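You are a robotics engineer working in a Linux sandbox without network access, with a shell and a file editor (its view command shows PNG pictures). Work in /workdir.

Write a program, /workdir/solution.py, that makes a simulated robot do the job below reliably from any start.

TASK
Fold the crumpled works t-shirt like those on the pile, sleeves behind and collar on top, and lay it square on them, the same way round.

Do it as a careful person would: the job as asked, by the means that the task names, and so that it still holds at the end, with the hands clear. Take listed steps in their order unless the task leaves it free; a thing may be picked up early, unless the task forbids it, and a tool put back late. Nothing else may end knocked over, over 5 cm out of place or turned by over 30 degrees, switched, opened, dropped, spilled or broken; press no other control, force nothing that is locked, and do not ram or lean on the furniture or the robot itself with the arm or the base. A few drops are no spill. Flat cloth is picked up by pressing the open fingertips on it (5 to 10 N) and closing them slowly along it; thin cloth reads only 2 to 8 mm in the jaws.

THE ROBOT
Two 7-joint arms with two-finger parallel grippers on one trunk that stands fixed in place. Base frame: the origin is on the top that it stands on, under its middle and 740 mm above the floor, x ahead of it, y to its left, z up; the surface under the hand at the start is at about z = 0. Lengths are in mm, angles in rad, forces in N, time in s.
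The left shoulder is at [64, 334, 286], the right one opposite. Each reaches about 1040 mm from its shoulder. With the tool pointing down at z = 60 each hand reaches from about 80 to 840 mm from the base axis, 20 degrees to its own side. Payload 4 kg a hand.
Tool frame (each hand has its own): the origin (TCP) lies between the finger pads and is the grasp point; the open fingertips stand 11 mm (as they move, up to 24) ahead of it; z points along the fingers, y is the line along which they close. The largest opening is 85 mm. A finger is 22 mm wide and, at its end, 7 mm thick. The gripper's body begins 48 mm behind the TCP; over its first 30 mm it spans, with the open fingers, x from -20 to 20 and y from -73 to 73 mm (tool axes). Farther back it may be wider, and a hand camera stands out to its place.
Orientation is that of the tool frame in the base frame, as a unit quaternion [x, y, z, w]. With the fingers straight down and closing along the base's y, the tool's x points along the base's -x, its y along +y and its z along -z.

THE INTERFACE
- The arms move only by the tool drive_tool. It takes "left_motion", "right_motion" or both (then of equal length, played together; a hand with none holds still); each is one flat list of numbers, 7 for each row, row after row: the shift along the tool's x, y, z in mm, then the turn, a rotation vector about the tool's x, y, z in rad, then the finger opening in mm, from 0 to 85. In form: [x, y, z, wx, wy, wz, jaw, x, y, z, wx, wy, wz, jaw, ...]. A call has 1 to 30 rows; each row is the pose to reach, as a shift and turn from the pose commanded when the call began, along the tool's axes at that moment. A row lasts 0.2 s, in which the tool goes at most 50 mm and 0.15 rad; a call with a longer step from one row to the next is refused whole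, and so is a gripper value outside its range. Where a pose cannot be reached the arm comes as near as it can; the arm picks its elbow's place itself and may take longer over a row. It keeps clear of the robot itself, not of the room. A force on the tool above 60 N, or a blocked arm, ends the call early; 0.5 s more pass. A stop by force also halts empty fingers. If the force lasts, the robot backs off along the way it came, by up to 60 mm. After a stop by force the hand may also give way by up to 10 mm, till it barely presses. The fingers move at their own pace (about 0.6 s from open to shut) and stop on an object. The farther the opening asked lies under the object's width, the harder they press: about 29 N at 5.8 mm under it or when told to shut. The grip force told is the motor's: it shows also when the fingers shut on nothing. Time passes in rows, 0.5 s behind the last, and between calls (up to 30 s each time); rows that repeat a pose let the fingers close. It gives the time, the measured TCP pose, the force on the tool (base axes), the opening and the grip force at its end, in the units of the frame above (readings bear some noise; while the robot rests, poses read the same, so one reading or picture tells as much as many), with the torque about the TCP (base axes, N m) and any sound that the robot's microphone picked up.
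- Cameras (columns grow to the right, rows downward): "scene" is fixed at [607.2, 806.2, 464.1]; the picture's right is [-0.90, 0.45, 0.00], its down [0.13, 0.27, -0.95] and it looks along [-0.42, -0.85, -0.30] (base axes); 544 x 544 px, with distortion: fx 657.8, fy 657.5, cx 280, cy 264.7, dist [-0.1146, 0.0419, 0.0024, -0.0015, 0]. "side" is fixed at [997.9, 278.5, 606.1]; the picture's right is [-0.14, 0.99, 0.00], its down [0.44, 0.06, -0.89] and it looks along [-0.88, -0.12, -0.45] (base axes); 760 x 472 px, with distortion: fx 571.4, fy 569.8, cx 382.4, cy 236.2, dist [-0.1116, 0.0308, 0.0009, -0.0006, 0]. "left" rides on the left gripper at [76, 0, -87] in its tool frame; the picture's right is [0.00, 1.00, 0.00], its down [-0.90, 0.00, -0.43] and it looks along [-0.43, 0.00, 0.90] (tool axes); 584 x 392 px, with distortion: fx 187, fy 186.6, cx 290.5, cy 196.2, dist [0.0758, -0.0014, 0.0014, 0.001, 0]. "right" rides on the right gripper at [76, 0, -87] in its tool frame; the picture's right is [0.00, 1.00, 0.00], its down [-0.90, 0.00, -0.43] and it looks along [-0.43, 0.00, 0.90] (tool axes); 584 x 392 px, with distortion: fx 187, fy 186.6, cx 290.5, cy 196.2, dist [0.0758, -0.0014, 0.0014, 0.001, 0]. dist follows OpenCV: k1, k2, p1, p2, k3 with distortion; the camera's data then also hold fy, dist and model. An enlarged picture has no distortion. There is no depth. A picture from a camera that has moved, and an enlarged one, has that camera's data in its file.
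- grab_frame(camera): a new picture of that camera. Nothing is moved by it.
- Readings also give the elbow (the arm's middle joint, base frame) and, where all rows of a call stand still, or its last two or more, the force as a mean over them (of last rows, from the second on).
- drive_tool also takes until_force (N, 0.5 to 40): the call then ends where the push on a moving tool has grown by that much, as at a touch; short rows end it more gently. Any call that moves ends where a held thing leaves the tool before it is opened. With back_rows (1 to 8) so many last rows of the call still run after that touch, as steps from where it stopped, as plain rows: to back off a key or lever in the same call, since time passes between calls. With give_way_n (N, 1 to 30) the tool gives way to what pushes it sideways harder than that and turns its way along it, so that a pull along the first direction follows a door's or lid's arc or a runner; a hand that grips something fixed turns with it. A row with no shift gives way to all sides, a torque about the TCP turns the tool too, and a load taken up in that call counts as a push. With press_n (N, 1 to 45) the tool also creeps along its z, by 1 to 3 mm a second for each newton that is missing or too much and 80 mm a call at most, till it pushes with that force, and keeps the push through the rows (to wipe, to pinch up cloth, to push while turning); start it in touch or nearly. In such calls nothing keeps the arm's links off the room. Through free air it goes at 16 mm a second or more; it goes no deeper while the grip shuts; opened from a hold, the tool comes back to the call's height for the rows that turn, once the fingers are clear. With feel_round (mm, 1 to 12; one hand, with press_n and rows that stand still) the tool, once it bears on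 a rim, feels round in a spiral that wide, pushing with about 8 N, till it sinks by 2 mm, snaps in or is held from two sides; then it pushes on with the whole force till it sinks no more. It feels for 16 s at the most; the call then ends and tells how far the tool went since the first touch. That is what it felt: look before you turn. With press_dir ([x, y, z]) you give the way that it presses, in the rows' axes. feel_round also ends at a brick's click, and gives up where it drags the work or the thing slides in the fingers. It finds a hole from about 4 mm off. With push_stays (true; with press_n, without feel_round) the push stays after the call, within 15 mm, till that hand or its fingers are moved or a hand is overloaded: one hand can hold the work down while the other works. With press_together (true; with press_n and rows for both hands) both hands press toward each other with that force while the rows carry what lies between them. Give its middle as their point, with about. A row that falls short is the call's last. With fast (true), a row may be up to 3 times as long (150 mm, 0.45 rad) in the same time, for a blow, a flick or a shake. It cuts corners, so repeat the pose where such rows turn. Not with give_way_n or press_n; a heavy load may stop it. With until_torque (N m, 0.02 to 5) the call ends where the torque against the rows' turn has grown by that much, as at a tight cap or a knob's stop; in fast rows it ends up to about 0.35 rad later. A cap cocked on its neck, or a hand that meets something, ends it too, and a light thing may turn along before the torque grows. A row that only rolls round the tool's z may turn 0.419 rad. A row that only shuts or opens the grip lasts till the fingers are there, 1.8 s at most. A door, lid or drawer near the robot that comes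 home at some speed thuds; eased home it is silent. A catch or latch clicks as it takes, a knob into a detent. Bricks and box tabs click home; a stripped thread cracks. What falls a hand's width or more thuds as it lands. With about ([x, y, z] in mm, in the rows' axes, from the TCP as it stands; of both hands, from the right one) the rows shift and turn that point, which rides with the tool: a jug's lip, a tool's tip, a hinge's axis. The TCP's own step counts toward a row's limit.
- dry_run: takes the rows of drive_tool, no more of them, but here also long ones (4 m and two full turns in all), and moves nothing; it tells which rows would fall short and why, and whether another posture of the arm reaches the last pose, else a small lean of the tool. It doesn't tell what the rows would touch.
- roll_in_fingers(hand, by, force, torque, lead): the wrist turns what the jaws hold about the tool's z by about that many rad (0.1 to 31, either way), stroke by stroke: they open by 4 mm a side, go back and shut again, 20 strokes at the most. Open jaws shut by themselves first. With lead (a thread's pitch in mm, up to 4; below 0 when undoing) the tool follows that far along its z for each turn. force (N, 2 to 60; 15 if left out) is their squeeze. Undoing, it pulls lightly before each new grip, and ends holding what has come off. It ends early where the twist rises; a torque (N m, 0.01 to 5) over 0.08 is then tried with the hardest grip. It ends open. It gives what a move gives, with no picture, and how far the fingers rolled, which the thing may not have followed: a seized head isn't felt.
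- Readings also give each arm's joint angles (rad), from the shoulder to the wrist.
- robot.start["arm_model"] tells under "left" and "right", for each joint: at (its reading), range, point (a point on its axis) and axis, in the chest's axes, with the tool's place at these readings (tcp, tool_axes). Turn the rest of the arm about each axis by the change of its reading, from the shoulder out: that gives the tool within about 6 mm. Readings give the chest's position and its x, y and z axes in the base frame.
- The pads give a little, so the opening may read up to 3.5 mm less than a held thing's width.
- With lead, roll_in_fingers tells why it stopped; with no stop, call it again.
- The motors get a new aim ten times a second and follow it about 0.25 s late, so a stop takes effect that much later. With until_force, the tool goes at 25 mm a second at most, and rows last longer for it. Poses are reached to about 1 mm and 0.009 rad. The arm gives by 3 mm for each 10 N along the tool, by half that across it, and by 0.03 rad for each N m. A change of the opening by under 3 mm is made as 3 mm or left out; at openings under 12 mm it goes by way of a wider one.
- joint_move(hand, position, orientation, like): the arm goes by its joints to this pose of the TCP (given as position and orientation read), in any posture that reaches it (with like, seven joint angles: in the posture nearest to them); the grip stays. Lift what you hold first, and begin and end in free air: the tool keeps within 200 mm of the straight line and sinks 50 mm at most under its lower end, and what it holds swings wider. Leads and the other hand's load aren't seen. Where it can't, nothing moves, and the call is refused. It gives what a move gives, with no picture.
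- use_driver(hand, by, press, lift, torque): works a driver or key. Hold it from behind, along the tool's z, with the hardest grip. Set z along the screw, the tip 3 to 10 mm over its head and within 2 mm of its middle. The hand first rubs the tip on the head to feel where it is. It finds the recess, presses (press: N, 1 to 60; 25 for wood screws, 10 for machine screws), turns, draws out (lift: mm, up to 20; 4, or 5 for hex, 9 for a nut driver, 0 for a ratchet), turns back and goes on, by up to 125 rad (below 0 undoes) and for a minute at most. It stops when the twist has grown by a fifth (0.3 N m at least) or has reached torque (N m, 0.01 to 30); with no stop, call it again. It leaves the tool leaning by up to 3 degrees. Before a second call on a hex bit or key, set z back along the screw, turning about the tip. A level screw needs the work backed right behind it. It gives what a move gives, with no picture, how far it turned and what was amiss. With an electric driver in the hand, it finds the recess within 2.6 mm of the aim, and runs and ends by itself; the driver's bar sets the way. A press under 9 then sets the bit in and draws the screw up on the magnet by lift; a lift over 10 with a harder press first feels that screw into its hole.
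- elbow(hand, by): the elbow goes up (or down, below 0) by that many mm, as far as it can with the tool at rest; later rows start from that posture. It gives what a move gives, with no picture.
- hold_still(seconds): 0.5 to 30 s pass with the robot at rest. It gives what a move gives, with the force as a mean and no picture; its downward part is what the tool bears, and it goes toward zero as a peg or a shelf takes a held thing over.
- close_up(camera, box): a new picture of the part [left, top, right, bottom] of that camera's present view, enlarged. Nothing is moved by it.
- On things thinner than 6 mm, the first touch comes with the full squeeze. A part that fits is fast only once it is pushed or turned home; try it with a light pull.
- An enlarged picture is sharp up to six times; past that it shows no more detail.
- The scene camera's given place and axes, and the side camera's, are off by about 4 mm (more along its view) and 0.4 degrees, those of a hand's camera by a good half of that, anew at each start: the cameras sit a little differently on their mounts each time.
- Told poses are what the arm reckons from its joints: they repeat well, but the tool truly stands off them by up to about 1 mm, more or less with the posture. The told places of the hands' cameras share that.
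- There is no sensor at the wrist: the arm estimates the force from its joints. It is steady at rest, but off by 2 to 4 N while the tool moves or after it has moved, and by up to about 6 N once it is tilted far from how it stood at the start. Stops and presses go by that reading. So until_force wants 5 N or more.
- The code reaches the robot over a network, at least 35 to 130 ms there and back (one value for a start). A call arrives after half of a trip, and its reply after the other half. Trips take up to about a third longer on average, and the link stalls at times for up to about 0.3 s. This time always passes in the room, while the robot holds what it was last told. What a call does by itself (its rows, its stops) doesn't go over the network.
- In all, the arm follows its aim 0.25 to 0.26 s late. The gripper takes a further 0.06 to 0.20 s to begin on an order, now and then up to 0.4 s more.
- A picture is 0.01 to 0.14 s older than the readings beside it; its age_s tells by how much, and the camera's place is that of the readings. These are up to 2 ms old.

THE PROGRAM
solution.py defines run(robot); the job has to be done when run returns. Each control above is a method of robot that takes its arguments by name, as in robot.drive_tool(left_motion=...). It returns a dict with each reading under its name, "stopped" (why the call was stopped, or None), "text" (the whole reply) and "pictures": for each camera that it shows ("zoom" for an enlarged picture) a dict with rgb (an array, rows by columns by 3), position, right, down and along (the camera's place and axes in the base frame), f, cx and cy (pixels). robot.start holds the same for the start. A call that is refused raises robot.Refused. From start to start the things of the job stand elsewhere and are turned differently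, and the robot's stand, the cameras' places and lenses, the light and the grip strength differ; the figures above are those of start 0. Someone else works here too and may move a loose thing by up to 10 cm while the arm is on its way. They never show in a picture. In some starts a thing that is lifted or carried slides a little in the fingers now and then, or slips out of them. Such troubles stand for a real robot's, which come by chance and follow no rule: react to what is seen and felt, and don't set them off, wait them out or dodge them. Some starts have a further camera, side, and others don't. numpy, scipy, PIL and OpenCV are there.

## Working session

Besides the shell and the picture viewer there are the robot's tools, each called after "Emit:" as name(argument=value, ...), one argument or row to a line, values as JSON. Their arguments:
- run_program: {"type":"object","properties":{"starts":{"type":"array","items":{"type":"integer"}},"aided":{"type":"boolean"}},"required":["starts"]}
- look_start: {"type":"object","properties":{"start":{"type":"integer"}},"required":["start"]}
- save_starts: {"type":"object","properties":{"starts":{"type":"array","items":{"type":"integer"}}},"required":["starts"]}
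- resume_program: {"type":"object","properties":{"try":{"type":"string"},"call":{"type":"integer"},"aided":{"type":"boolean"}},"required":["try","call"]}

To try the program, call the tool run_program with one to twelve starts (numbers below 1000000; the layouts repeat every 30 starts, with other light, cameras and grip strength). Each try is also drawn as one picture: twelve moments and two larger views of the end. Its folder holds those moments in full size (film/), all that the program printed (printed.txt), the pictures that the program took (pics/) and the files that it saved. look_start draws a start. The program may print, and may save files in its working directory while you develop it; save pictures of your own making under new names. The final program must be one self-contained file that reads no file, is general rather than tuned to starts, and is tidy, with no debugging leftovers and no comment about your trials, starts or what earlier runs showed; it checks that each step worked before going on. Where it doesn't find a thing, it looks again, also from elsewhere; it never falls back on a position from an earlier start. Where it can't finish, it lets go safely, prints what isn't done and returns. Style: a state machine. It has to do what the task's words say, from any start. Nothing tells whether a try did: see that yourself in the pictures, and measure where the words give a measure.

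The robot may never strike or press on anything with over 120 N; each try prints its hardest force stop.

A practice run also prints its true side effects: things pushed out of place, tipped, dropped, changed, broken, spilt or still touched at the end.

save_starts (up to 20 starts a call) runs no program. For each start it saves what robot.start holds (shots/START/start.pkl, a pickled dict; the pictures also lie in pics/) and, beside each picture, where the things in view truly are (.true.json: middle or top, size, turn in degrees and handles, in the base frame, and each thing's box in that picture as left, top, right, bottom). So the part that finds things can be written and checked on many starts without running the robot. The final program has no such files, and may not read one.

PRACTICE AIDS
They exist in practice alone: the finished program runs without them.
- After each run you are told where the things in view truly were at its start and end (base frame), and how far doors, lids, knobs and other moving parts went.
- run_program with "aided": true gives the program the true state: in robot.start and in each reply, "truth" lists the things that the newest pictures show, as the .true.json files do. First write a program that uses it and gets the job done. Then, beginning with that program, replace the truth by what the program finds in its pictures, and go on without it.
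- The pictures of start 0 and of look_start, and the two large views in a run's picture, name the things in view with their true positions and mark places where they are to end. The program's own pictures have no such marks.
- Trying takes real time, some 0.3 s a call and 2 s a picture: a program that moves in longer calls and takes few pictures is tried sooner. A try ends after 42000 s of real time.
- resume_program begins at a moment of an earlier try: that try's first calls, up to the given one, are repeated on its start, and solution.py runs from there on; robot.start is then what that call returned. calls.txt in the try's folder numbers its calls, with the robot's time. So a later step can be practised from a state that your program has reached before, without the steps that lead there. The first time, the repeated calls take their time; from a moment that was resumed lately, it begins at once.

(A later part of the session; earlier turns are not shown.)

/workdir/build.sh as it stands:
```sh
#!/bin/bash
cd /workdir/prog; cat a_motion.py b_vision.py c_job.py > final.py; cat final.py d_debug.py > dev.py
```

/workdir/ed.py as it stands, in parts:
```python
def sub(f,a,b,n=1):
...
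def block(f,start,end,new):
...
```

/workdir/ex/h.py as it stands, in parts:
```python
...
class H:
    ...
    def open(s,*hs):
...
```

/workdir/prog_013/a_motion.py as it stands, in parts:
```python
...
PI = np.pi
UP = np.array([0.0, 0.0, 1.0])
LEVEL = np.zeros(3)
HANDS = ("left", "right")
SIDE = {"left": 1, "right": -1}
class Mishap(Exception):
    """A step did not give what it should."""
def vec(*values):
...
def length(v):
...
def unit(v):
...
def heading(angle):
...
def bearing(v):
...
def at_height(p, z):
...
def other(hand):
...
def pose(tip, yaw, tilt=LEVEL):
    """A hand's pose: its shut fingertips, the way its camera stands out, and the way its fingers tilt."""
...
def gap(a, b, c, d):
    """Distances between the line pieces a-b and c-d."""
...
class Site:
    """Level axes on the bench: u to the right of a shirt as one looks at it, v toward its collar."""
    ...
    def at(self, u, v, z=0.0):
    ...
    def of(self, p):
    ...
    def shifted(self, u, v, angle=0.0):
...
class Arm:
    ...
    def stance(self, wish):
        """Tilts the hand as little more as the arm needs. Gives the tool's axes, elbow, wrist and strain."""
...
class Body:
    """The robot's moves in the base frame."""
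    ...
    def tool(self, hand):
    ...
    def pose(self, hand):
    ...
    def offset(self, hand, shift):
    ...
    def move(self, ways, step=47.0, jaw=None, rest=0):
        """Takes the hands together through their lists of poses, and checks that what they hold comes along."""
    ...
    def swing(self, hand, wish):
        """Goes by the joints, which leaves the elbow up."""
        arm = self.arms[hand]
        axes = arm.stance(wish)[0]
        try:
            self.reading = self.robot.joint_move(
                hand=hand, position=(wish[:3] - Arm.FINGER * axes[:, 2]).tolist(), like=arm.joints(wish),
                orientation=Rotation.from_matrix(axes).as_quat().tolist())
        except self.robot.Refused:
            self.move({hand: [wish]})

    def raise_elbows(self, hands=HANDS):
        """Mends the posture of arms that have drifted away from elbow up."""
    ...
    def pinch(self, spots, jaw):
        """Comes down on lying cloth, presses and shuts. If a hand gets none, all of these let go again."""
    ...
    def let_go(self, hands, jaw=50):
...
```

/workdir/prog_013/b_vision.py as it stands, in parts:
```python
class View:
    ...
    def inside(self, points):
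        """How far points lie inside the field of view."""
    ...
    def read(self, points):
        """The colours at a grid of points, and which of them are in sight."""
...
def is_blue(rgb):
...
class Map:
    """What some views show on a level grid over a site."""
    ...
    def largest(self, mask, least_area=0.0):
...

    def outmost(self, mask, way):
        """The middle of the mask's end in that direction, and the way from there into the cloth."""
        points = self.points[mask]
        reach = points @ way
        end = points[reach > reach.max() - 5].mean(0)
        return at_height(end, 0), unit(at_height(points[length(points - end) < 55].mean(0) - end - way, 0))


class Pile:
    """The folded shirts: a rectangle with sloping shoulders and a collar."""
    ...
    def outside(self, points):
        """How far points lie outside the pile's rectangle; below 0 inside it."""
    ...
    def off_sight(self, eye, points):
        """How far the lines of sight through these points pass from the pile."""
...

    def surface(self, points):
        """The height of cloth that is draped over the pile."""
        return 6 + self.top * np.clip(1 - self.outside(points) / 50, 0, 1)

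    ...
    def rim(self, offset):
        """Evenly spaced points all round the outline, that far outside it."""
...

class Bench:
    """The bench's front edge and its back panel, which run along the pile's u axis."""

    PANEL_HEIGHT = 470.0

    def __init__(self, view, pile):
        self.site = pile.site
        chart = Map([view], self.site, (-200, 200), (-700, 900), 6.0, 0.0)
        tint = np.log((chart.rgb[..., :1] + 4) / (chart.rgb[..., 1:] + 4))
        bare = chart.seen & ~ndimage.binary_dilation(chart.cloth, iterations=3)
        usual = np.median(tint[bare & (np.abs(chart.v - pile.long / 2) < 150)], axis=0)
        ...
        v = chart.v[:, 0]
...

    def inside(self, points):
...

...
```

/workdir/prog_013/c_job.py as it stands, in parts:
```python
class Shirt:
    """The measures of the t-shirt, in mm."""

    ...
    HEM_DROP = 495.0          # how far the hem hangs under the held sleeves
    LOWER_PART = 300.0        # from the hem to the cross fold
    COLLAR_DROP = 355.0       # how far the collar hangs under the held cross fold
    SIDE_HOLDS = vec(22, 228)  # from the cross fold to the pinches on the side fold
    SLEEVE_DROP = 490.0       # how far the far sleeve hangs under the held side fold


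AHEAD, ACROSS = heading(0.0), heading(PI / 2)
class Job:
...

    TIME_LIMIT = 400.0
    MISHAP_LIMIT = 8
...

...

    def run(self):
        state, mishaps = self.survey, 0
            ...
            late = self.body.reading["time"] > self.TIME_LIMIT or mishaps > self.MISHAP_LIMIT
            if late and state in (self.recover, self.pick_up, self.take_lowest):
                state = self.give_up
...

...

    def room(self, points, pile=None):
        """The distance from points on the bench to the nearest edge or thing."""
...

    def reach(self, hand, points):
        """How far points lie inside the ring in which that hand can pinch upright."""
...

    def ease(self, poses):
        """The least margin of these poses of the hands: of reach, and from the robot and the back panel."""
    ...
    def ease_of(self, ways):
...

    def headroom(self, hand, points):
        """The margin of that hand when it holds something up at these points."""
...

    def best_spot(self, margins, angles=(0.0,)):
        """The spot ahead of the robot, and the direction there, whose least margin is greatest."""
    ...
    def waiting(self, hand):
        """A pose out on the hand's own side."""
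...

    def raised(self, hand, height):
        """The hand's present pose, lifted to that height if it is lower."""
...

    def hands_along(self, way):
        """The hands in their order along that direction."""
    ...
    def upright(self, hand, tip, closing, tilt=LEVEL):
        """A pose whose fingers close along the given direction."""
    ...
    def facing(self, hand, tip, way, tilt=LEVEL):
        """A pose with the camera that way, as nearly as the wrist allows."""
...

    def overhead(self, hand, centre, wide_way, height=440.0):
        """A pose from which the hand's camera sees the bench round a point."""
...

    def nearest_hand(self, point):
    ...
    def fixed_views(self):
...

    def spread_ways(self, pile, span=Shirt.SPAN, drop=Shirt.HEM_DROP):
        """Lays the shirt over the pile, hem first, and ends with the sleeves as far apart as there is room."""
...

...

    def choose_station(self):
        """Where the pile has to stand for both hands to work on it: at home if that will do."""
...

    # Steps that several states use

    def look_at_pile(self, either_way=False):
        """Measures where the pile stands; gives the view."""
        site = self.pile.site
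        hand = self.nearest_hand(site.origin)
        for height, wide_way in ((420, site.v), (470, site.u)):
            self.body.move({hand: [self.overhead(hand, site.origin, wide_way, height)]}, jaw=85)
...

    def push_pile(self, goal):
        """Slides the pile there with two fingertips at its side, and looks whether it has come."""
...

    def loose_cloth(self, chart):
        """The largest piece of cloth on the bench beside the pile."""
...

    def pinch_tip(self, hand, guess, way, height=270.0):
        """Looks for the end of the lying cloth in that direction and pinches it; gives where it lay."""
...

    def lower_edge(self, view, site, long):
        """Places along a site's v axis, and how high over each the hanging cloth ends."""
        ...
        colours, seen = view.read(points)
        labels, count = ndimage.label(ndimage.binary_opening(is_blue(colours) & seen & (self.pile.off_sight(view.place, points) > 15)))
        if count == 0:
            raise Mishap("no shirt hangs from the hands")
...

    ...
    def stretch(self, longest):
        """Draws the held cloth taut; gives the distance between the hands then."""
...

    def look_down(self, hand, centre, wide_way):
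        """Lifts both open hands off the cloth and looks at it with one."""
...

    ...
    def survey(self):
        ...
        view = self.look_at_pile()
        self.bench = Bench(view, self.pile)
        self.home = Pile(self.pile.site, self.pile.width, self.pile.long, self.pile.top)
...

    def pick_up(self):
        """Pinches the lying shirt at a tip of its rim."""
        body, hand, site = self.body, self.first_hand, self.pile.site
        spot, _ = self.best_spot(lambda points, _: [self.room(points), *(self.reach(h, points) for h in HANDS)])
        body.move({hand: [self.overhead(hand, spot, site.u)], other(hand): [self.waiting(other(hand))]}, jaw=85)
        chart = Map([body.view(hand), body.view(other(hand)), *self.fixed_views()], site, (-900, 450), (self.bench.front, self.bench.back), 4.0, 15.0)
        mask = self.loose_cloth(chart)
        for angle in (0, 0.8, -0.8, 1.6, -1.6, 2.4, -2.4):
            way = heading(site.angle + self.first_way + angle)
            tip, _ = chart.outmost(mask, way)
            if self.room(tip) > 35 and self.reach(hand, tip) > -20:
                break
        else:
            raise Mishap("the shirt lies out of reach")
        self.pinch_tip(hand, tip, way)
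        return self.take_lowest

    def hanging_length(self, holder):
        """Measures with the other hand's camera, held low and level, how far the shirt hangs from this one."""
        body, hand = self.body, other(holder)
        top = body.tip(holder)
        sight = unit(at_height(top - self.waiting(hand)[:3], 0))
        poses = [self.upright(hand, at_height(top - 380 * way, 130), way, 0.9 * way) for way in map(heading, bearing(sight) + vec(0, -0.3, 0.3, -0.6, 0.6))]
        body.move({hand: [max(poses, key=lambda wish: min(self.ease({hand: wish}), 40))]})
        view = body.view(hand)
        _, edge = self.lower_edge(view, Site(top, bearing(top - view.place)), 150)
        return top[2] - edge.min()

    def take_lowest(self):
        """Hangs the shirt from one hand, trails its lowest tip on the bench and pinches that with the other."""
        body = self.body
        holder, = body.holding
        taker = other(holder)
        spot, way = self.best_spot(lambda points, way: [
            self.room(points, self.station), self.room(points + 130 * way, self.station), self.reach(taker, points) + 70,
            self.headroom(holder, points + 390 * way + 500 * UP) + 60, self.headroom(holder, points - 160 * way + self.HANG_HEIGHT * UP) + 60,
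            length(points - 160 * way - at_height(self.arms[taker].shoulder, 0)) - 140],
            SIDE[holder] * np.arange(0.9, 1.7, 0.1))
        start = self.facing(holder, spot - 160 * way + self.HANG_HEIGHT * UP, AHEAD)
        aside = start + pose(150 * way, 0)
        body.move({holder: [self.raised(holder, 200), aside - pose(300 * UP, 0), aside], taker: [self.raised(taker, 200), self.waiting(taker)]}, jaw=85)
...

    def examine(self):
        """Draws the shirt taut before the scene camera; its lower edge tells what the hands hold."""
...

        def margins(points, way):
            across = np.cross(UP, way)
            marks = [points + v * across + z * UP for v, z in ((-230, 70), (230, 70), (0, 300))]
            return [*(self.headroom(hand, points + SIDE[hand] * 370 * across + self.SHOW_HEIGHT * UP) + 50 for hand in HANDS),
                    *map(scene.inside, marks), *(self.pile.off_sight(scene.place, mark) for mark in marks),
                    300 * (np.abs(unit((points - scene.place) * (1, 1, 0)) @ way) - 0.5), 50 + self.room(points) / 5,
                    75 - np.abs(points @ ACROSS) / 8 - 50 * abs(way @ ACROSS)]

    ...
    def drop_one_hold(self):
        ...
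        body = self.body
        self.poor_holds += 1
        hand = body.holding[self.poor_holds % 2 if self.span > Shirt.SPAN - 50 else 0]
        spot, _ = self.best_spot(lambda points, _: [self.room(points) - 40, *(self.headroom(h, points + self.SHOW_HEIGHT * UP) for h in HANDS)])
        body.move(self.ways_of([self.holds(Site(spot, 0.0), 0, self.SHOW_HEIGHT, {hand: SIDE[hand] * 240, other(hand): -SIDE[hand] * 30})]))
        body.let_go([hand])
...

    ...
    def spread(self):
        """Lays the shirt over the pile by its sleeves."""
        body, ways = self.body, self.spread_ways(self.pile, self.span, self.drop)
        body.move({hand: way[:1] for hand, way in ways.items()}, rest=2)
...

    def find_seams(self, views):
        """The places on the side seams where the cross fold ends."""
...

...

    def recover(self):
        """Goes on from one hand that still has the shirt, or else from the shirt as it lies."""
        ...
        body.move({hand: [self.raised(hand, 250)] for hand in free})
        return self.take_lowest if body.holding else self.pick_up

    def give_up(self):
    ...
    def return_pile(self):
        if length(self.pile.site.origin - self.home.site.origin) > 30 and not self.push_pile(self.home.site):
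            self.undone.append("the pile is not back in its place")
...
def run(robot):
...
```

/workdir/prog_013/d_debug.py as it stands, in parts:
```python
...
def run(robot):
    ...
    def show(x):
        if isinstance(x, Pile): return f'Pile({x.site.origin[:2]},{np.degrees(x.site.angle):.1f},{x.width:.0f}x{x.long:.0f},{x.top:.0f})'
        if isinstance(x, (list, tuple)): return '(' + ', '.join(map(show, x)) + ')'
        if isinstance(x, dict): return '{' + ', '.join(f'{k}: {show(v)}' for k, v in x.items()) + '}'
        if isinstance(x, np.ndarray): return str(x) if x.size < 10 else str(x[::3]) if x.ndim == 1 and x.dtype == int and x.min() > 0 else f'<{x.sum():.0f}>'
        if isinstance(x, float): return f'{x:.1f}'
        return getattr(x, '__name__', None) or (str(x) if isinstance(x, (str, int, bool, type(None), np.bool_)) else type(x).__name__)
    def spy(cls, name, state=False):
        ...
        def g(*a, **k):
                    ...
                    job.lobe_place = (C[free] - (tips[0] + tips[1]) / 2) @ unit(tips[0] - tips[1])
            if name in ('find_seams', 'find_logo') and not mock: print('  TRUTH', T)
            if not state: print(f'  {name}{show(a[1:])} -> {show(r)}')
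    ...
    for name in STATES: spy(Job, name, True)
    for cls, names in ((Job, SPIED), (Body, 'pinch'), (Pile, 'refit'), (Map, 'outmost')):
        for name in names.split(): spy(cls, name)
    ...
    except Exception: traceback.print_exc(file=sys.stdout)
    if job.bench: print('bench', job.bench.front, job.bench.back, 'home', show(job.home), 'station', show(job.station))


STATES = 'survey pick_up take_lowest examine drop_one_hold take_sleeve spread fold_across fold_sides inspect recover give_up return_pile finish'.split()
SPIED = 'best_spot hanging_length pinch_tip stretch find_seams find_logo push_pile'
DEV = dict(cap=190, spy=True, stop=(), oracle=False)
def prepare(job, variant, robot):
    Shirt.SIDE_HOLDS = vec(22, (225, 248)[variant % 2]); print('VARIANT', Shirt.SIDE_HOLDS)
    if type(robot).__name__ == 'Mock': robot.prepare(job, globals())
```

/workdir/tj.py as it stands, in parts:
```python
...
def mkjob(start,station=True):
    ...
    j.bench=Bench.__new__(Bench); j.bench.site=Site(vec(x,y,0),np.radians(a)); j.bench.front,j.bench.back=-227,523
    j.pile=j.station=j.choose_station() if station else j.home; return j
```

View /workdir/v/a.png

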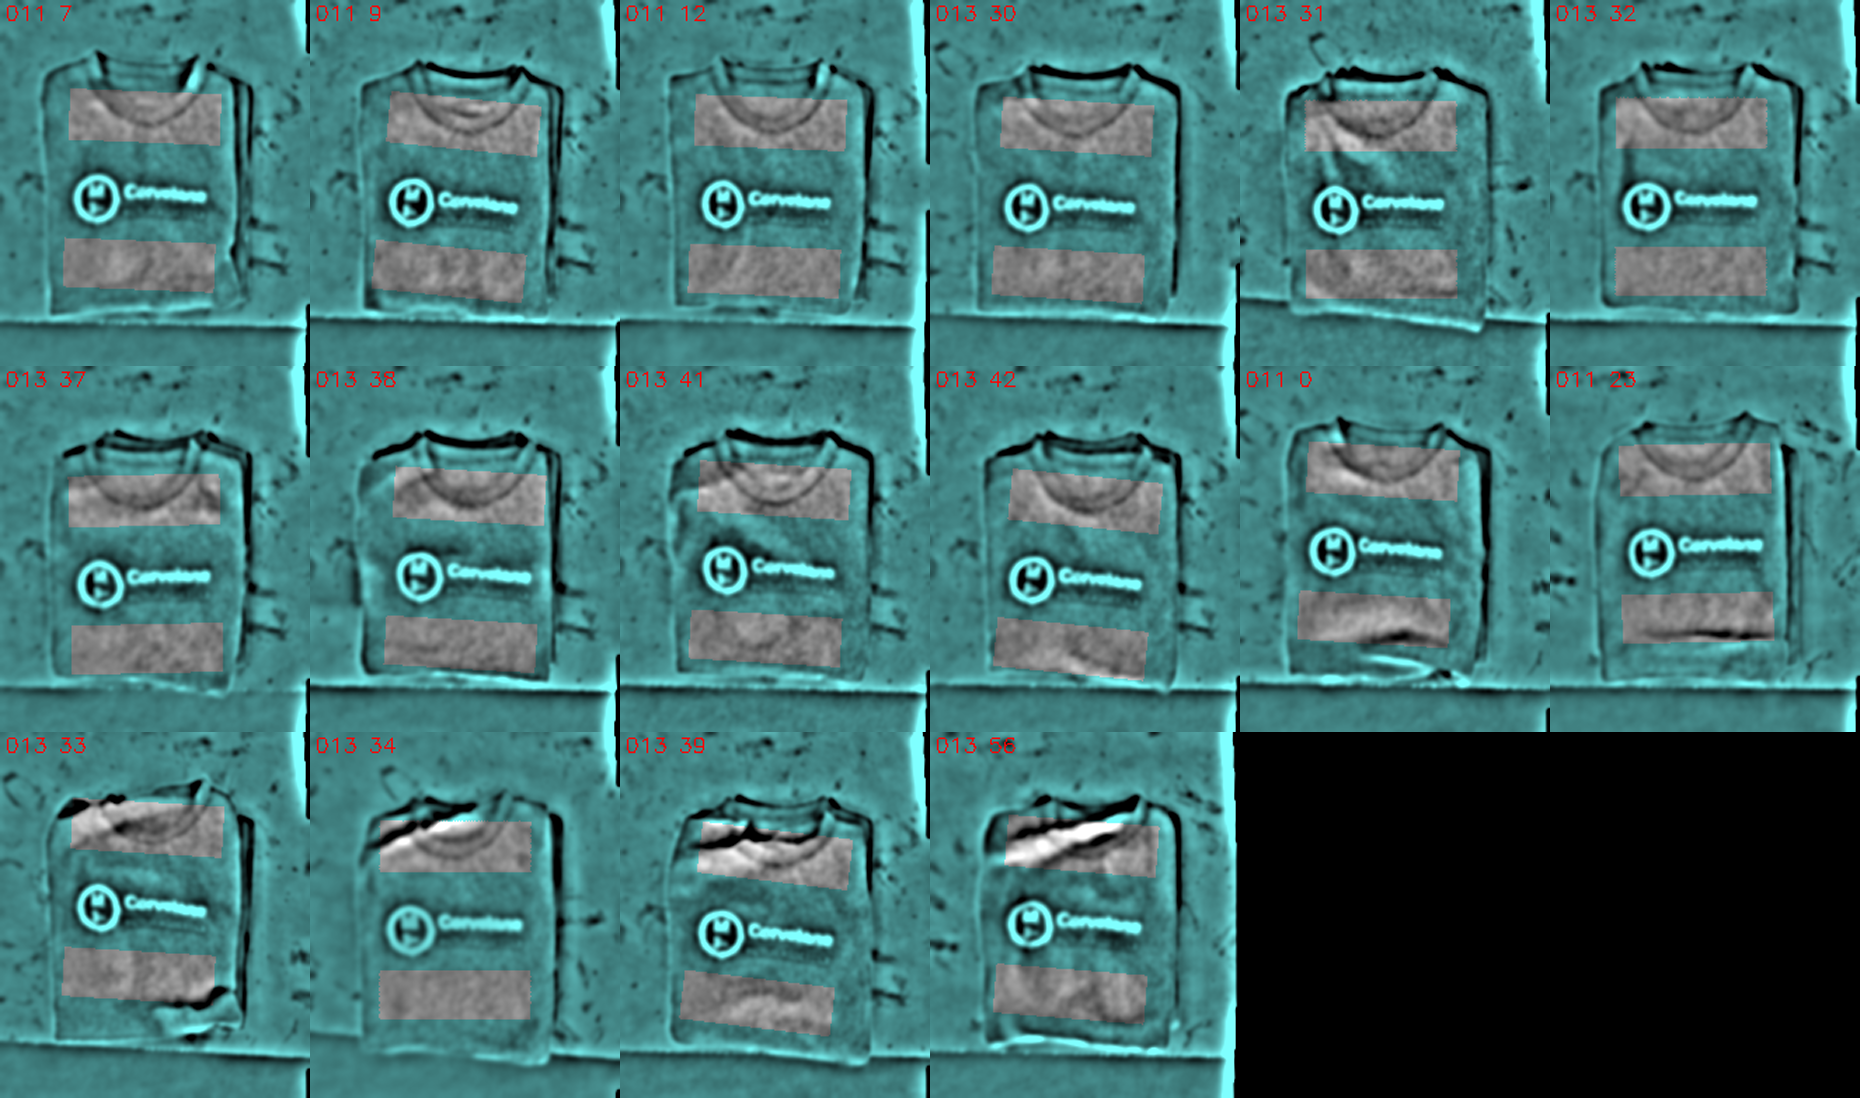

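```bash
cd /workdir; cat ed.py; cat > /tmp/e1.py <<'E'
from ed import *
sub(B,'''    def surface(self, points):''','''    def shifted(self, u, v):
        return Pile(self.site.shifted(u, v), self.width, self.long, self.top)

    def surface(self, points):''')
sub(B,'''class Bench:''','''class Logo:
    """The print on the shirts' front, as it shows on the pile."""

    U_RANGE, V_RANGE, SEARCH = vec(-110, 110), vec(-80, 50), vec(-60, 60)

    def __init__(self, view, pile):
        self.pattern = Map([view], pile.site, self.U_RANGE, self.V_RANGE, height=pile.top).rgb[..., 0].astype("f4")

    def find(self, view, site, height):
        """The site of a folded shirt that would have its print where the view shows one, or None."""
        best = (0.5, None)
        for angle in np.arange(-0.24, 0.25, 0.02):
            chart = Map([view], site.shifted(0, 0, angle), self.U_RANGE + self.SEARCH, self.V_RANGE + self.SEARCH, height=height)
            scores = cv2.matchTemplate(chart.rgb[..., 0].astype("f4"), self.pattern, cv2.TM_CCOEFF_NORMED)
            if scores.max() > best[0]:
                v, u = self.SEARCH[0] + chart.pitch * vec(*np.unravel_index(scores.argmax(), scores.shape))
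                best = (scores.max(), chart.site.shifted(u, v))
        return best[1]


class Bench:''')
sub(B,'''    def outmost(self, mask, way):''','''    def creases(self, mask):
        """How much darker than their surroundings the darkest lines within the mask are."""
        brightness = np.log(self.rgb[..., 2] + 8)
        return np.percentile((cv2.GaussianBlur(brightness, (0, 0), 6) - cv2.GaussianBlur(brightness, (0, 0), 1.2))[mask], 99)

    def outmost(self, mask, way):''')
block(C,'    LOWER_PART = 300.0','    SLEEVE_DROP','''    PIT_TO_FOLD = 79.0        # from an armpit to the cross fold
    TOP_TO_FOLD = 176.0       # from the line between the sleeves' tips to the cross fold
    COLLAR_DROP = 360.0       # how far the collar hangs under the held cross fold
    SIDE_HOLDS = vec(22, 240)  # from the cross fold to the pinches on the side fold
''')
block(C,'    TIME_LIMIT = 400.0','    def run(self):','''    TIME_LIMIT = 520.0
    REFOLD_UNTIL = 340.0
    MISHAP_LIMIT = 8
    HANG_HEIGHT = 850.0
    SHOW_HEIGHT = 570.0

    def __init__(self, robot):
        self.body = Body(robot)
        self.arms = self.body.arms
        self.fixtures = [(LEVEL, 95)] + [(at_height(arm.shoulder, 0), 50) for arm in self.arms.values()]
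        self.bench = self.logo = self.home = self.pile = None
        self.station = self.hem_at = self.fold_at = self.side_hands = None
        self.first_hand, self.first_way = None, -0.5
        self.span = self.drop = self.lobe_place = self.hem_hand = None
        self.pile_placed = self.rough_hold = False
        self.poor_holds = self.missed_tips = 0
        self.undone = ["the shirt is not folded and on the pile"]

''')
block(C,'    def room(self, points, pile=None):','    def reach(self','''    def clear(self, points):
        """The distance from points on the bench to its edges and to the robot's feet."""
        return np.minimum.reduce([self.bench.inside(points), *(length((points - centre)[..., :2]) - radius for centre, radius in self.fixtures)])

    def room(self, points):
        """The distance from points on the bench to the nearest edge or thing."""
        return np.minimum(self.clear(points), self.pile.outside(points))

    def lane(self, pile, shift):
        """How far a pile that slides by that shift passes from the robot's feet."""
        return min(pile.outside(np.linspace(centre, centre - shift, 8)).min() - radius for centre, radius in self.fixtures)

''')
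sub(C,'''    def headroom(self, hand, points):''','''    def easiest(self, hand, poses, enough):
        """The first of these poses that has enough margin beside the other arm as it stands, or else the best."""
        return max(poses, key=lambda wish: min(self.ease({hand: wish, other(hand): self.body.pose(other(hand))}), enough))

    def headroom(self, hand, points):''')
block(C,'        arm = self.arms[hand]\n        poses = [pose(at_height(arm.shoulder + 390','    def raised(','''        poses = [pose(at_height(self.arms[hand].shoulder + distance * heading(SIDE[hand] * angle), 330), 0.0)
                 for distance, angle in ((390, 0.35), (390, 0.1), (350, -0.15), (310, -0.5))]
        return max(poses, key=lambda wish: min(self.ease({hand: wish}), 50))

''')
sub(C,'''    def overhead(self, hand, centre''','''    def at_rim(self, hand, tip, outward):
        """A pose for a pinch at the cloth's rim: with the camera outward, unless something stands there."""
        poses = [self.facing(hand, tip, outward)]
        for tilt, angle in ((0, 0.7), (0.3, 0.7), (0.3, 1.4), (0.5, 1.4)):
            for way in map(heading, bearing(outward) + vec(angle, -angle)):
                poses.append(self.facing(hand, tip, way, -tilt * way))
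        return self.easiest(hand, poses, 25)

    def overhead(self, hand, centre''')
block(C,'    def spread_ways(self','    # Steps that several','''    def spread_ways(self, site, span=Shirt.SPAN, drop=Shirt.HEM_DROP):
        """Lays the shirt down with its hem at the site, and ends with the sleeves as far apart as there is room."""
        high = drop + self.pile.top
        for last in np.arange(span / 2, 190, -25):
            stops = [(span / 2, -10, high + 40, 0), (span / 2, -10, high, 0), (span / 2, 330, high - 330, 0.5), (last, 450, 75, 0.8)]
            ways = {hand: [self.upright(hand, site.at(side * u, v, z), site.v, tilt * site.v) for u, v, z, tilt in stops]
                    for side, hand in zip((-1, 1), self.hands_along(site.u))}
            if self.ease({hand: way[-1] for hand, way in ways.items()}) > 25:
                break
        return ways

    def half_fold_ways(self, site, span=2 * Shirt.HALF_BODY - 30):
        """Lays the shirt down collar first, so that its lower part comes to lie underneath and the fold at the site."""
        ways = {}
        for side, hand in zip((-1, 1), self.hands_along(site.u)):
            u = side * span / 2
            stops = [(400, Shirt.COLLAR_DROP + 50, 0.5), (395, Shirt.COLLAR_DROP + 12, 0.5), (320, Shirt.COLLAR_DROP - 65, 0.4),
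                     (0, 12 + self.pile.surface(site.at(u, 0)), 0)]
            ways[hand] = [self.upright(hand, site.at(u, v, z), site.v, tilt * site.v) for v, z, tilt in stops]
        return ways

    def side_hold(self, site, u, v, z=0.0, tilt=0.0):
        """A pose on the side fold, with the camera along it and away from the robot."""
        return pose(site.at(u, v, z), bearing(np.copysign(1, site.v @ AHEAD) * site.v), tilt * site.u)

    def side_fold_ways(self, pile, hands):
        """Lays the far sleeve and side on the pile, and the shirt's front back over them."""
        half = pile.width / 2
        stops = [(half - 232, 10, Shirt.SLEEVE_DROP + 55, 0), (half - 232, 10, Shirt.SLEEVE_DROP + 5, 0), (half + 27, 10, 280, 0.6),
                 (6, 4, 118, 0.6), (12 - half, 0, 26, 0.6)]
        return {hand: [self.side_hold(pile.site, u, v + along - pile.long / 2, pile.top + z, tilt) for u, v, z, tilt in stops]
                for along, hand in zip(Shirt.SIDE_HOLDS + (2, 5), hands)}

    def plan(self):
        """Chooses the nearest place for the pile at which both hands can do all three drapes; tells whether there is one."""
        def merit(ways, site):
            return min(self.ease_of(ways), self.clear(site.at(np.linspace(-1, 1, 5) * Shirt.HALF_BODY, 0)).min(), 25)

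        best, home = -40.0, self.home
        for u, v in sorted(((u, v) for u in range(-450, 151, 25) for v in (0, 130, 170, 210, 250)), key=lambda at: abs(at[0]) + at[1]):
            pile, cost = home.shifted(u, v), (abs(u) + v) / 100 + 8 * bool(u or v)
            sides, hands = max((min(self.ease_of(self.side_fold_ways(pile.shifted(slack, 0), hands)) for slack in (-20, 20)), hands)
                               for hands in (HANDS, HANDS[::-1]))
            margin = min(sides, self.lane(home, v * home.site.v), self.lane(pile, -u * home.site.u), 25,
                         self.bench.inside(pile.site.at(0, pile.long / 2)) - 30)
            if margin - cost > best:
                spread, hem_at = max((merit(self.spread_ways(site), site) - i, (0, along))
                                     for i, along in enumerate((-171, -215, -260)) for site in [pile.site.shifted(0, along)])
                halve, fold_at = max((merit(self.half_fold_ways(site), site) - i - j, (aside, along))
                                     for i, aside in enumerate(range(-140, -341, -40)) for j, along in enumerate((-190, -215, -240))
                                     for site in [pile.site.shifted(aside, along)])
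                if min(margin, spread, halve) - cost > best:
                    best = min(margin, spread, halve) - cost
                    self.station, self.hem_at, self.fold_at, self.side_hands = pile, hem_at, fold_at, hands
            if best > 25 - cost:
                break
        return best > -40

''')
block(C,'    def push_pile(self, goal):','    def loose_cloth(','''    def push_pile(self, goal, tolerance):
        """Slides the pile there with two fingertips at its side, and looks whether it has come."""
        body = self.body
        for _ in range(5):
            pile, rest = self.pile, goal.origin - self.pile.site.origin
            if length(rest) < tolerance:
                return True
            legs = [(np.sign(rest @ axis) * axis, abs(rest @ axis), size / 2) for axis, size in ((goal.u, pile.width), (goal.v, pile.long))]
            way, distance, half = max(legs, key=lambda leg: (self.lane(pile, leg[1] * leg[0]) > 0, leg[1]))
            aside = rest - distance * way
            shift = distance * way + unit(aside) * min(length(aside), 0.1 * distance)
            strokes = [(hand, tilt, self.upright(hand, pile.site.origin - (half + 7 - 25 * max(tilt, 0)) * way + 3 * UP, np.cross(UP, way), tilt * way))
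                       for tilt in (0.6 * (way @ unit(pile.site.origin) > 0.3), 0, -0.25) for hand in HANDS if hand not in body.holding]
            hand, _, wish = max(strokes, key=lambda s: min(self.ease_of({s[0]: np.linspace(s[2] - pose(30 * way, 0), s[2] + pose(shift, 0), 4)}), 30))
            ways = {idle: [self.waiting(idle)] for idle in HANDS if idle not in body.holding}
            body.move({**ways, hand: [wish + pose(200 * UP - 30 * way, 0), wish - pose(30 * way, 0)]}, jaw=85)
            body.move({hand: [wish + pose(shift, 0)]}, step=22)
            body.move({hand: [wish + pose(shift - 35 * way, 0), wish + pose(shift - 35 * way + 230 * UP, 0)]})
            pile.site = Site(pile.site.origin + shift, goal.angle)
            self.look_at_pile(hand=hand)
        return False

''')
sub(C,'''    def look_at_pile(self, either_way=False):''','''    def look_at_pile(self, either_way=False, hand=None):''')
sub(C,'''        hand = self.nearest_hand(site.origin)
        for height, wide_way in''','''        hand = hand or self.nearest_hand(site.origin)
        for height, wide_way in''')
block(C,'    def pinch_tip(self','    def lower_edge(','''    def pinch_tip(self, hand, guess, way):
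        """Looks for the end of the lying cloth in that direction and pinches it."""
        for _ in range(3):
            over = self.at_rim(hand, guess + 20 * way, way)
            self.body.move({hand: [over + pose(270 * (UP - over[4:]), 0)]}, jaw=85)
            chart = Map([self.body.view(hand)], Site(guess, bearing(way)), (-260, 240), (-190, 190))
            tip, inward = chart.outmost(self.loose_cloth(chart), way)
            spot = tip + 20 * inward
            if length(tip - guess) < 150 or self.room(tip) < 25:
                if self.room(spot) < 25 or self.reach(hand, spot) < -60:
                    raise Mishap("the tip of the cloth lies out of reach")
                if self.body.pinch({hand: self.at_rim(hand, spot, -inward)}, 45):
                    return
            guess = tip
        raise Mishap("the fingers got no hold of the tip")

''')
sub(C,'''        labels, count = ndimage.label(ndimage.binary_opening(is_blue(colours) & seen & (self.pile.off_sight(view.place, points) > 15)))
''','''        blue = ndimage.binary_opening(is_blue(colours) & seen & (self.pile.off_sight(view.place, points) > 15))
        labels, count = ndimage.label(blue | ~seen & ndimage.binary_closing(blue, np.ones((1, 30))))
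''')
sub(C,'''    def look_down(self''','''    def hang_up(self, holder):
        """Lifts the shirt over the bench, out of the way of the pile and of the other arm."""
        body, idle = self.body, other(holder)
        spot, _ = self.best_spot(lambda points, _: [
            self.bench.inside(points), self.headroom(holder, points + self.HANG_HEIGHT * UP) + 50,
            *(pile.outside(points) / 3 for pile in (self.pile, self.station)), length(points - at_height(self.arms[idle].shoulder, 0)) / 8])
        top = self.facing(holder, spot + self.HANG_HEIGHT * UP, AHEAD)
        steps = [self.raised(holder, 200), top - pose(300 * UP, 0), top] if length(top[:3] - body.tip(holder)) > 40 else [top]
        body.move({holder: steps, idle: [self.raised(idle, 200), self.waiting(idle)]}, jaw=85)

    def look_down(self''')
block(C,'        self.bench = Bench(view, self.pile)','    def pick_up(self):','''        self.bench, self.logo, self.home = Bench(view, self.pile), Logo(view, self.pile), self.pile.shifted(0, 0)
        if not self.plan():
            self.undone.append("there is no place for the pile at which both hands reach it")
            return self.finish
        self.first_hand = self.hands_along(self.pile.site.u)[0]
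        for hand in HANDS:
            body.swing(hand, self.waiting(hand))
        return self.pick_up

''')
block(C,'    def pick_up(self):','    def examine(self):','''    def pick_up(self):
        """Pinches the lying shirt at a tip of its rim."""
        body, hand, site = self.body, self.first_hand, self.pile.site
        spot, _ = self.best_spot(lambda points, _: [self.room(points), 360 - points @ AHEAD, *(self.reach(h, points) for h in HANDS)])
        body.move({hand: [self.overhead(hand, spot, site.u)], other(hand): [self.waiting(other(hand))]}, jaw=85)
        chart = Map([body.view(hand), body.view(other(hand)), *self.fixed_views()], Site(LEVEL, 0.0), (-100, 800), (-700, 700), 4.0, 15.0)
        mask = self.loose_cloth(chart)
        ways = map(heading, site.angle + self.first_way + vec(0, 0.5, -0.5, 1.0, -1.0, 1.7, -1.7, 2.5, -2.5))
        tips = [(tip, way) for way in ways for tip, inward in [chart.outmost(mask, way)]
                if self.room(tip + 20 * inward) > 35 and self.reach(hand, tip) > -20]
        if not tips:
            self.first_hand = other(hand)
            raise Mishap("the shirt lies out of reach")
        self.missed_tips += 1
        self.pinch_tip(hand, *tips[(self.missed_tips - 1) % len(tips)])
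        self.missed_tips = 0
        return self.take_lowest if self.pile_placed else self.place_pile

    def place_pile(self):
        """With the shirt hung up, checks that the pile is still at home and slides it to where it is worked on."""
        self.hang_up(*self.body.holding)
        self.look_at_pile()
        if length(self.pile.site.origin - self.home.site.origin) > 25 and self.home.site is not None and not self.pile_moved:
            self.home = self.pile.shifted(0, 0)
            self.plan()
        self.pile_moved = True
        if not self.push_pile(self.station.site, 24):
            raise Mishap("the pile does not come to its working place")
        self.pile_placed = True
        return self.take_lowest

    def hanging_length(self, holder):
        """Measures with the other hand's camera, held low and level, how far the shirt hangs from this one."""
        body, hand = self.body, other(holder)
        top, arm = body.tip(holder), self.arms[hand]
        ways = map(heading, bearing(top - arm.shoulder - 300 * AHEAD) + vec(0, -0.3, 0.3, -0.6, 0.6, -0.9, 0.9))
        poses = [self.upright(hand, at_height(top - 380 * way, 130), way, 0.9 * way) for way in ways]
        body.move({hand: [self.easiest(hand, [p for p in poses if arm.stance(p)[0][:, 2] @ unit(p[4:]) > 0.6] or poses, 40)]})
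        view = body.view(hand)
        _, edge = self.lower_edge(view, Site(top, bearing(top - view.place)), 150)
        return top[2] - edge.min()

    def take_lowest(self):
        """Hangs the shirt from one hand, trails its lowest tip on the bench and pinches that with the other."""
        body = self.body
        holder, = body.holding
        taker = other(holder)
        self.hang_up(holder)
        hung = min(self.hanging_length(holder), Shirt.DIAGONAL + 50)
        spot, way = self.best_spot(lambda points, way: [
            self.room(points), self.room(points + 130 * way), self.reach(taker, points) + 70,
            self.headroom(holder, points + 390 * way + 500 * UP) + 60, self.headroom(holder, points - 160 * way + self.HANG_HEIGHT * UP) + 60,
            length(points - 160 * way - at_height(self.arms[taker].shoulder, 0)) - 140],
            SIDE[holder] * np.arange(0.9, 2.0, 0.1))
        body.move({taker: [self.waiting(taker)]})
        body.move({holder: [self.facing(holder, spot - 160 * way + (hung + 85) * UP, AHEAD)]}, step=30, rest=2)
        body.move({holder: [self.facing(holder, spot + 390 * way + (hung - 270) * UP, way)]})
        body.raise_elbows()
        self.pinch_tip(taker, spot, -way)
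        return self.drop_one_hold if self.rough_hold else self.examine

''')
sub(C,'''            marks = [points + v * across + z * UP for v, z in ((-230, 70), (230, 70), (0, 300))]
''','''            marks = [points + v * across + z * UP for v, z in ((-230, 70), (230, 70), (0, 300))]
            sights = [gap(at_height(scene.place, 0), mark * (1, 1, 0), foot, foot + UP) for mark in marks for foot, _ in self.fixtures]
''')
sub(C,'''                    75 - np.abs(points @ ACROSS) / 8 - 50 * abs(way @ ACROSS)]''','''                    75 - np.abs(points @ ACROSS) / 8 - 50 * abs(way @ ACROSS), *(sight / 2 for sight in sights)]''')
sub(C,'''        self.poor_holds += 1
        hand = body.holding[self.poor_holds % 2 if self.span > Shirt.SPAN - 50 else 0]
''','''        self.poor_holds += 1
        hand = body.holding[0 if self.rough_hold or self.span < Shirt.SPAN - 50 else self.poor_holds % 2]
        self.rough_hold = False
''')
sub(C,'''        body, ways = self.body, self.spread_ways(self.pile, self.span, self.drop)''','''        body, ways = self.body, self.spread_ways(self.pile.site.shifted(*self.hem_at), self.span, self.drop)''')
block(C,'    def find_seams(self','    def recover(self):','''    def find_seams(self, views, site):
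        """The places on the side seams, under the armpits, where the cross fold ends."""
        chart = Map(views, site, (-380, 380), (0, 560))
        shirt, v, seams = chart.largest(chart.cloth, 100000), chart.v[:, 0], []
        if shirt is None:
            raise Mishap("the shirt does not lie open")
        for side in (-1, 1):
            outward = side * chart.u
            edge = np.where(~shirt & (outward > 100), outward, 380).min(1)
            waist = np.median(edge[np.abs(v - 260) < 30])
            by_top = np.median(np.where(shirt, chart.v, 0).max(0)[np.abs(outward[0] - 170) < 40]) - Shirt.TOP_TO_FOLD
            by_pit = min(v[(v > 270) & (edge > waist + 45)], default=0) - Shirt.PIT_TO_FOLD
            fold = by_pit if abs(by_pit - by_top) < 55 else by_top
            if fold < 150 or not self.pile.width / 2 + 22 < waist < 310:
                raise Mishap("the shirt does not lie open")
            seams.append(site.at(side * (np.median(edge[np.abs(v - fold) < 20]) - 14), fold))
        return seams

    def fold_across(self):
        """Lifts the shirt by its side seams and lays it down with its lower part underneath."""
        body, site, fold = self.body, self.pile.site.shifted(*self.hem_at), self.pile.site.shifted(*self.fold_at)
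        hands = self.hands_along(site.u)
        for _ in range(3):
            body.move({hand: [body.offset(hand, 70 * UP - 110 * site.v), self.upright(hand, site.at(u, 200, 290), site.v)]
                       for hand, u in zip(hands, (-230, 150))}, jaw=85)
            body.raise_elbows()
            seams = self.find_seams([body.view(hand) for hand in hands], site)
            if body.pinch({hand: self.upright(hand, seam, site.v) for hand, seam in zip(hands, seams)}, 50):
                break
        else:
            raise Mishap("the fingers got no hold of the side seams")
        ways = self.half_fold_ways(fold, min(length(seams[0] - seams[1]), 400))
        body.move({hand: [body.offset(hand, 280 * UP), way[0]] for hand, way in ways.items()})
        ways = self.half_fold_ways(fold, self.stretch(2 * Shirt.HALF_BODY + 5))
        body.move({hand: way[1:] for hand, way in ways.items()})
        body.let_go(HANDS, 40)
        return self.fold_sides

    def find_side_fold(self, view, site):
        """Checks the halved shirt; gives the place where its side fold meets the cross fold."""
        hands = self.hands_along(site.u)
        middle = self.logo.find(view, site.shifted(0, self.pile.long / 2 - 20), self.pile.surface)
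        if middle is None:
            self.first_hand, self.first_way = hands[1], PI
            raise Mishap("the shirt does not lie front up")
        u, v = site.of(middle.origin)
        u -= self.pile.width / 2
        chart = Map([view], site, (u - 12, u + 12), (-90, 200), height=self.pile.surface)
        fold = chart.v[chart.largest(chart.cloth)].min() if chart.cloth.any() else v
        if abs(v - fold + 10 - self.pile.long / 2) > 26 and self.body.reading["time"] < self.REFOLD_UNTIL:
            self.first_hand, self.first_way = hands[0], PI
            raise Mishap("the cross fold lies at the wrong place")
        return u, fold

    def fold_sides(self):
        """Lifts the halved shirt by a side fold and lays it on the pile with both sides and sleeves behind."""
        body, site, hands = self.body, self.pile.site.shifted(*self.fold_at), self.side_hands
        for _ in range(3):
            u, fold = self.find_side_fold(self.look_down(hands[1], site.at(-50, 150), site.u), site)
            spots = {hand: self.side_hold(site, u, fold + along) for hand, along in zip(hands, Shirt.SIDE_HOLDS)}
            body.move({hand: [spot + pose(250 * UP, 0)] for hand, spot in spots.items()})
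            if body.pinch(spots, 50):
                break
        else:
            raise Mishap("the fingers got no hold of the side fold")
        ways = self.side_fold_ways(self.pile, hands)
        body.move({hand: [body.offset(hand, 300 * UP), way[0]] for hand, way in ways.items()}, rest=3)
        body.move({hand: way[1:] for hand, way in ways.items()}, step=30)
        body.let_go(HANDS, 28)
        body.move({hand: [body.offset(hand, -50 * body.tool(hand)[1][:, 2])] for hand in HANDS}, step=25)
        return self.inspect

    def flaws(self, view):
        """What a view from above shows to be wrong with the folded shirt."""
        site, height = self.pile.site, self.pile.top + 28
        middle = self.logo.find(view, site, height)
        if middle is None:
            return ["the shirt's front does not show on the pile"]
        chart = Map([view], site, (-240, 240), (-280, 280), height=height)
        u, v = middle.of(chart.points)
        plain = (np.abs(u) < 108) & (v > -150) & (v < 128) & ~((v > -85) & (v < 55))
        cloth = chart.largest(ndimage.binary_opening(chart.cloth, iterations=2))
        checks = {"the shirt lies askew on the pile": np.abs(site.of(middle.origin)).max() > 28 or abs(middle.angle - site.angle) > 0.16,
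                  "the shirt sticks out over the pile": cloth is not None and self.pile.outside(chart.points[cloth]).max() > 28,
                  "the folded shirt is creased": chart.creases(plain) > 0.12}
        return [flaw for flaw, found in checks.items() if found]

    def inspect(self):
        """Compares the folded shirt with the pile under it."""
        site = self.pile.site
        flaws = self.flaws(self.look_down(self.side_hands[1], site.origin, site.v))
        if flaws and self.body.reading["time"] < self.REFOLD_UNTIL:
            print("To be folded again:", "; ".join(flaws))
            return self.lift_off
        self.undone = flaws
        return self.return_pile

    def lift_off(self):
        """Takes a badly folded shirt off the pile by a shoulder."""
        site = self.pile.site
        hand, idle = self.hands_along(site.u)
        self.body.move({idle: [self.waiting(idle)]})
        for v in (100, 60, 20):
            spot = self.facing(hand, site.at(25 - self.pile.width / 2, v, self.pile.top + 10), -site.u)
            self.body.move({hand: [spot + pose(200 * UP, 0)]})
            if self.body.pinch({hand: spot}, 55):
                self.rough_hold = True
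                return self.take_lowest
        self.undone = ["the shirt lies on the pile, but is not folded neatly"]
        return self.return_pile

''')
sub(C,'''        return self.take_lowest if body.holding else self.pick_up
''','''        if not body.holding:
            return self.pick_up
        return self.take_lowest if self.pile_placed else self.place_pile
''')
sub(C,'''        if length(self.pile.site.origin - self.home.site.origin) > 30 and not self.push_pile(self.home.site):''','''        """Slides the pile back to where it stood."""
        if not self.push_pile(self.home.site, 30):''')
sub(C,'''        if length(self.pile.site.origin - self.home.site.origin) > 25 and self.home.site is not None and not self.pile_moved:
            self.home = self.pile.shifted(0, 0)
            self.plan()
        self.pile_moved = True
''','''        if not self.pile_pushed and length(self.pile.site.origin - self.home.site.origin) > 25:
            self.home = self.pile.shifted(0, 0)
            self.plan()
        self.pile_pushed = True
''')
sub(C,'self.pile_placed = self.rough_hold = False','self.pile_pushed = self.pile_placed = self.rough_hold = False')
sub(C,'state in (self.recover, self.pick_up, self.take_lowest)','state in (self.recover, self.pick_up, self.place_pile, self.take_lowest)')
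sub(D,"STATES = 'survey pick_up take_lowest","STATES = 'survey pick_up place_pile lift_off take_lowest")
sub(D,"find_seams find_logo push_pile'","find_seams find_side_fold flaws push_pile plan'")
sub(D,"('find_seams', 'find_logo')","('find_seams', 'find_side_fold', 'flaws')")
sub(D,"(Map, 'outmost'))","(Map, 'outmost creases'), (Logo, 'find'))")
sub(D,"        if isinstance(x, (list, tuple)):","        if isinstance(x, Site): return f'Site({x.origin[:2]},{np.degrees(x.angle):.1f})'\n        if isinstance(x, (list, tuple)):")
sub(D,"return f'{x:.1f}'","return f'{x:.1f}' if abs(x) > 2 else f'{x:.3f}'")
sub(D,"'station', show(job.station))","'station', show(job.station), job.hem_at, job.fold_at, job.side_hands)")
sub(D,"    Shirt.SIDE_HOLDS = vec(22, (225, 248)[variant % 2]); print('VARIANT', Shirt.SIDE_HOLDS)\n","")
E
python3 /tmp/e1.py 2>&1 || PYTHONPATH=/workdir python3 /tmp/e1.py; ./build.sh
python3 - <<'E'
s=open('/workdir/tj.py').read().replace("    j.pile=j.station=j.choose_station() if station else j.home; return j","    j.pile=j.home.shifted(0,0)\n    if station and j.plan(): j.pile=j.station\n    return j")
open('/workdir/tj.py','w').write(s)
E
cat > t4.py <<'E'
from tj import *
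import time
for s in (7,9,2,0,1,23,26,10,14,16,20,29):
    j=mkjob(s,False); t=time.time(); ok=j.plan()
    if not ok: print(s,'none',round(time.time()-t,1)); continue
    st=j.station; j.pile=st; hs=st.site.shifted(*j.hem_at); fs=st.site.shifted(*j.fold_at)
    print(s,np.round(j.home.site.of(st.site.origin)),j.hem_at,j.fold_at,j.side_hands[0],'ease',round(j.ease_of(j.spread_ways(hs))),round(j.ease_of(j.half_fold_ways(fs))),round(j.ease_of(j.side_fold_ways(st,j.side_hands))),'N',round(j.ease({h:j.side_hold(fs,-140,a) for h,a in zip(j.side_hands,(7,225))})),'t',round(time.time()-t,1),[j.waiting(h)[:2].round() for h in HANDS])
E
python3 t4.py
```

```text
def sub(f,a,b,n=1):
    s=open(f).read(); assert s.count(a)>=1,(f,a); assert n!=1 or s.count(a)==1,(f,a,s.count(a)); open(f,'w').write(s.replace(a,b))
def block(f,start,end,new):
    s=open(f).read(); i=s.index(start); j=s.index(end,i+1); open(f,'w').write(s[:i]+new+s[j:])
A,B,C,D='prog/a_motion.py','prog/b_vision.py','prog/c_job.py','prog/d_debug.py'
7 [0. 0.] (0, -171) (-140, -190) right ease 26 24 73 N 74 t 0.1 [array([426., 464.]), array([ 426., -464.])]
9 [0. 0.] (0, -171) (-140, -190) right ease 36 55 77 N 74 t 0.1 [array([426., 464.]), array([ 426., -464.])]
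2 [-50.  -0.] (0, -171) (-140, -190) right ease 26 25 73 N 74 t 0.4 [array([426., 464.]), array([ 426., -464.])]
0 [-100.   -0.] (0, -171) (-140, -190) right ease 26 26 73 N 74 t 0.5 [array([426., 464.]), array([ 426., -464.])]
1 [-200.   -0.] (0, -171) (-140, -190) right ease 28 27 73 N 74 t 0.9 [array([426., 464.]), array([ 426., -464.])]
23 [0. 0.] (0, -171) (-140, -190) right ease 47 78 74 N 74 t 0.2 [array([426., 464.]), array([ 426., -464.])]
26 [0. 0.] (0, -171) (-140, -190) right ease 77 81 61 N 74 t 0.2 [array([427., 464.]), array([ 427., -464.])]
10 [-200.  250.] (0, -260) (-260, -215) left ease 43 35 7 N 21 t 4.6 [array([426., 464.]), array([ 426., -464.])]
14 [-375.  250.] (0, -260) (-140, -215) right ease 46 39 68 N 68 t 3.9 [array([426., 464.]), array([ 426., -464.])]
16 [ 25. 170.] (0, -171) (-140, -190) right ease 32 26 63 N 53 t 0.8 [array([332., 182.]), array([ 426., -464.])]
20 [-300.  250.] (0, -215) (-260, -215) left ease -13 9 4 N -18 t 2.9 [array([426., 464.]), array([ 426., -464.])]
29 none 1.9
```

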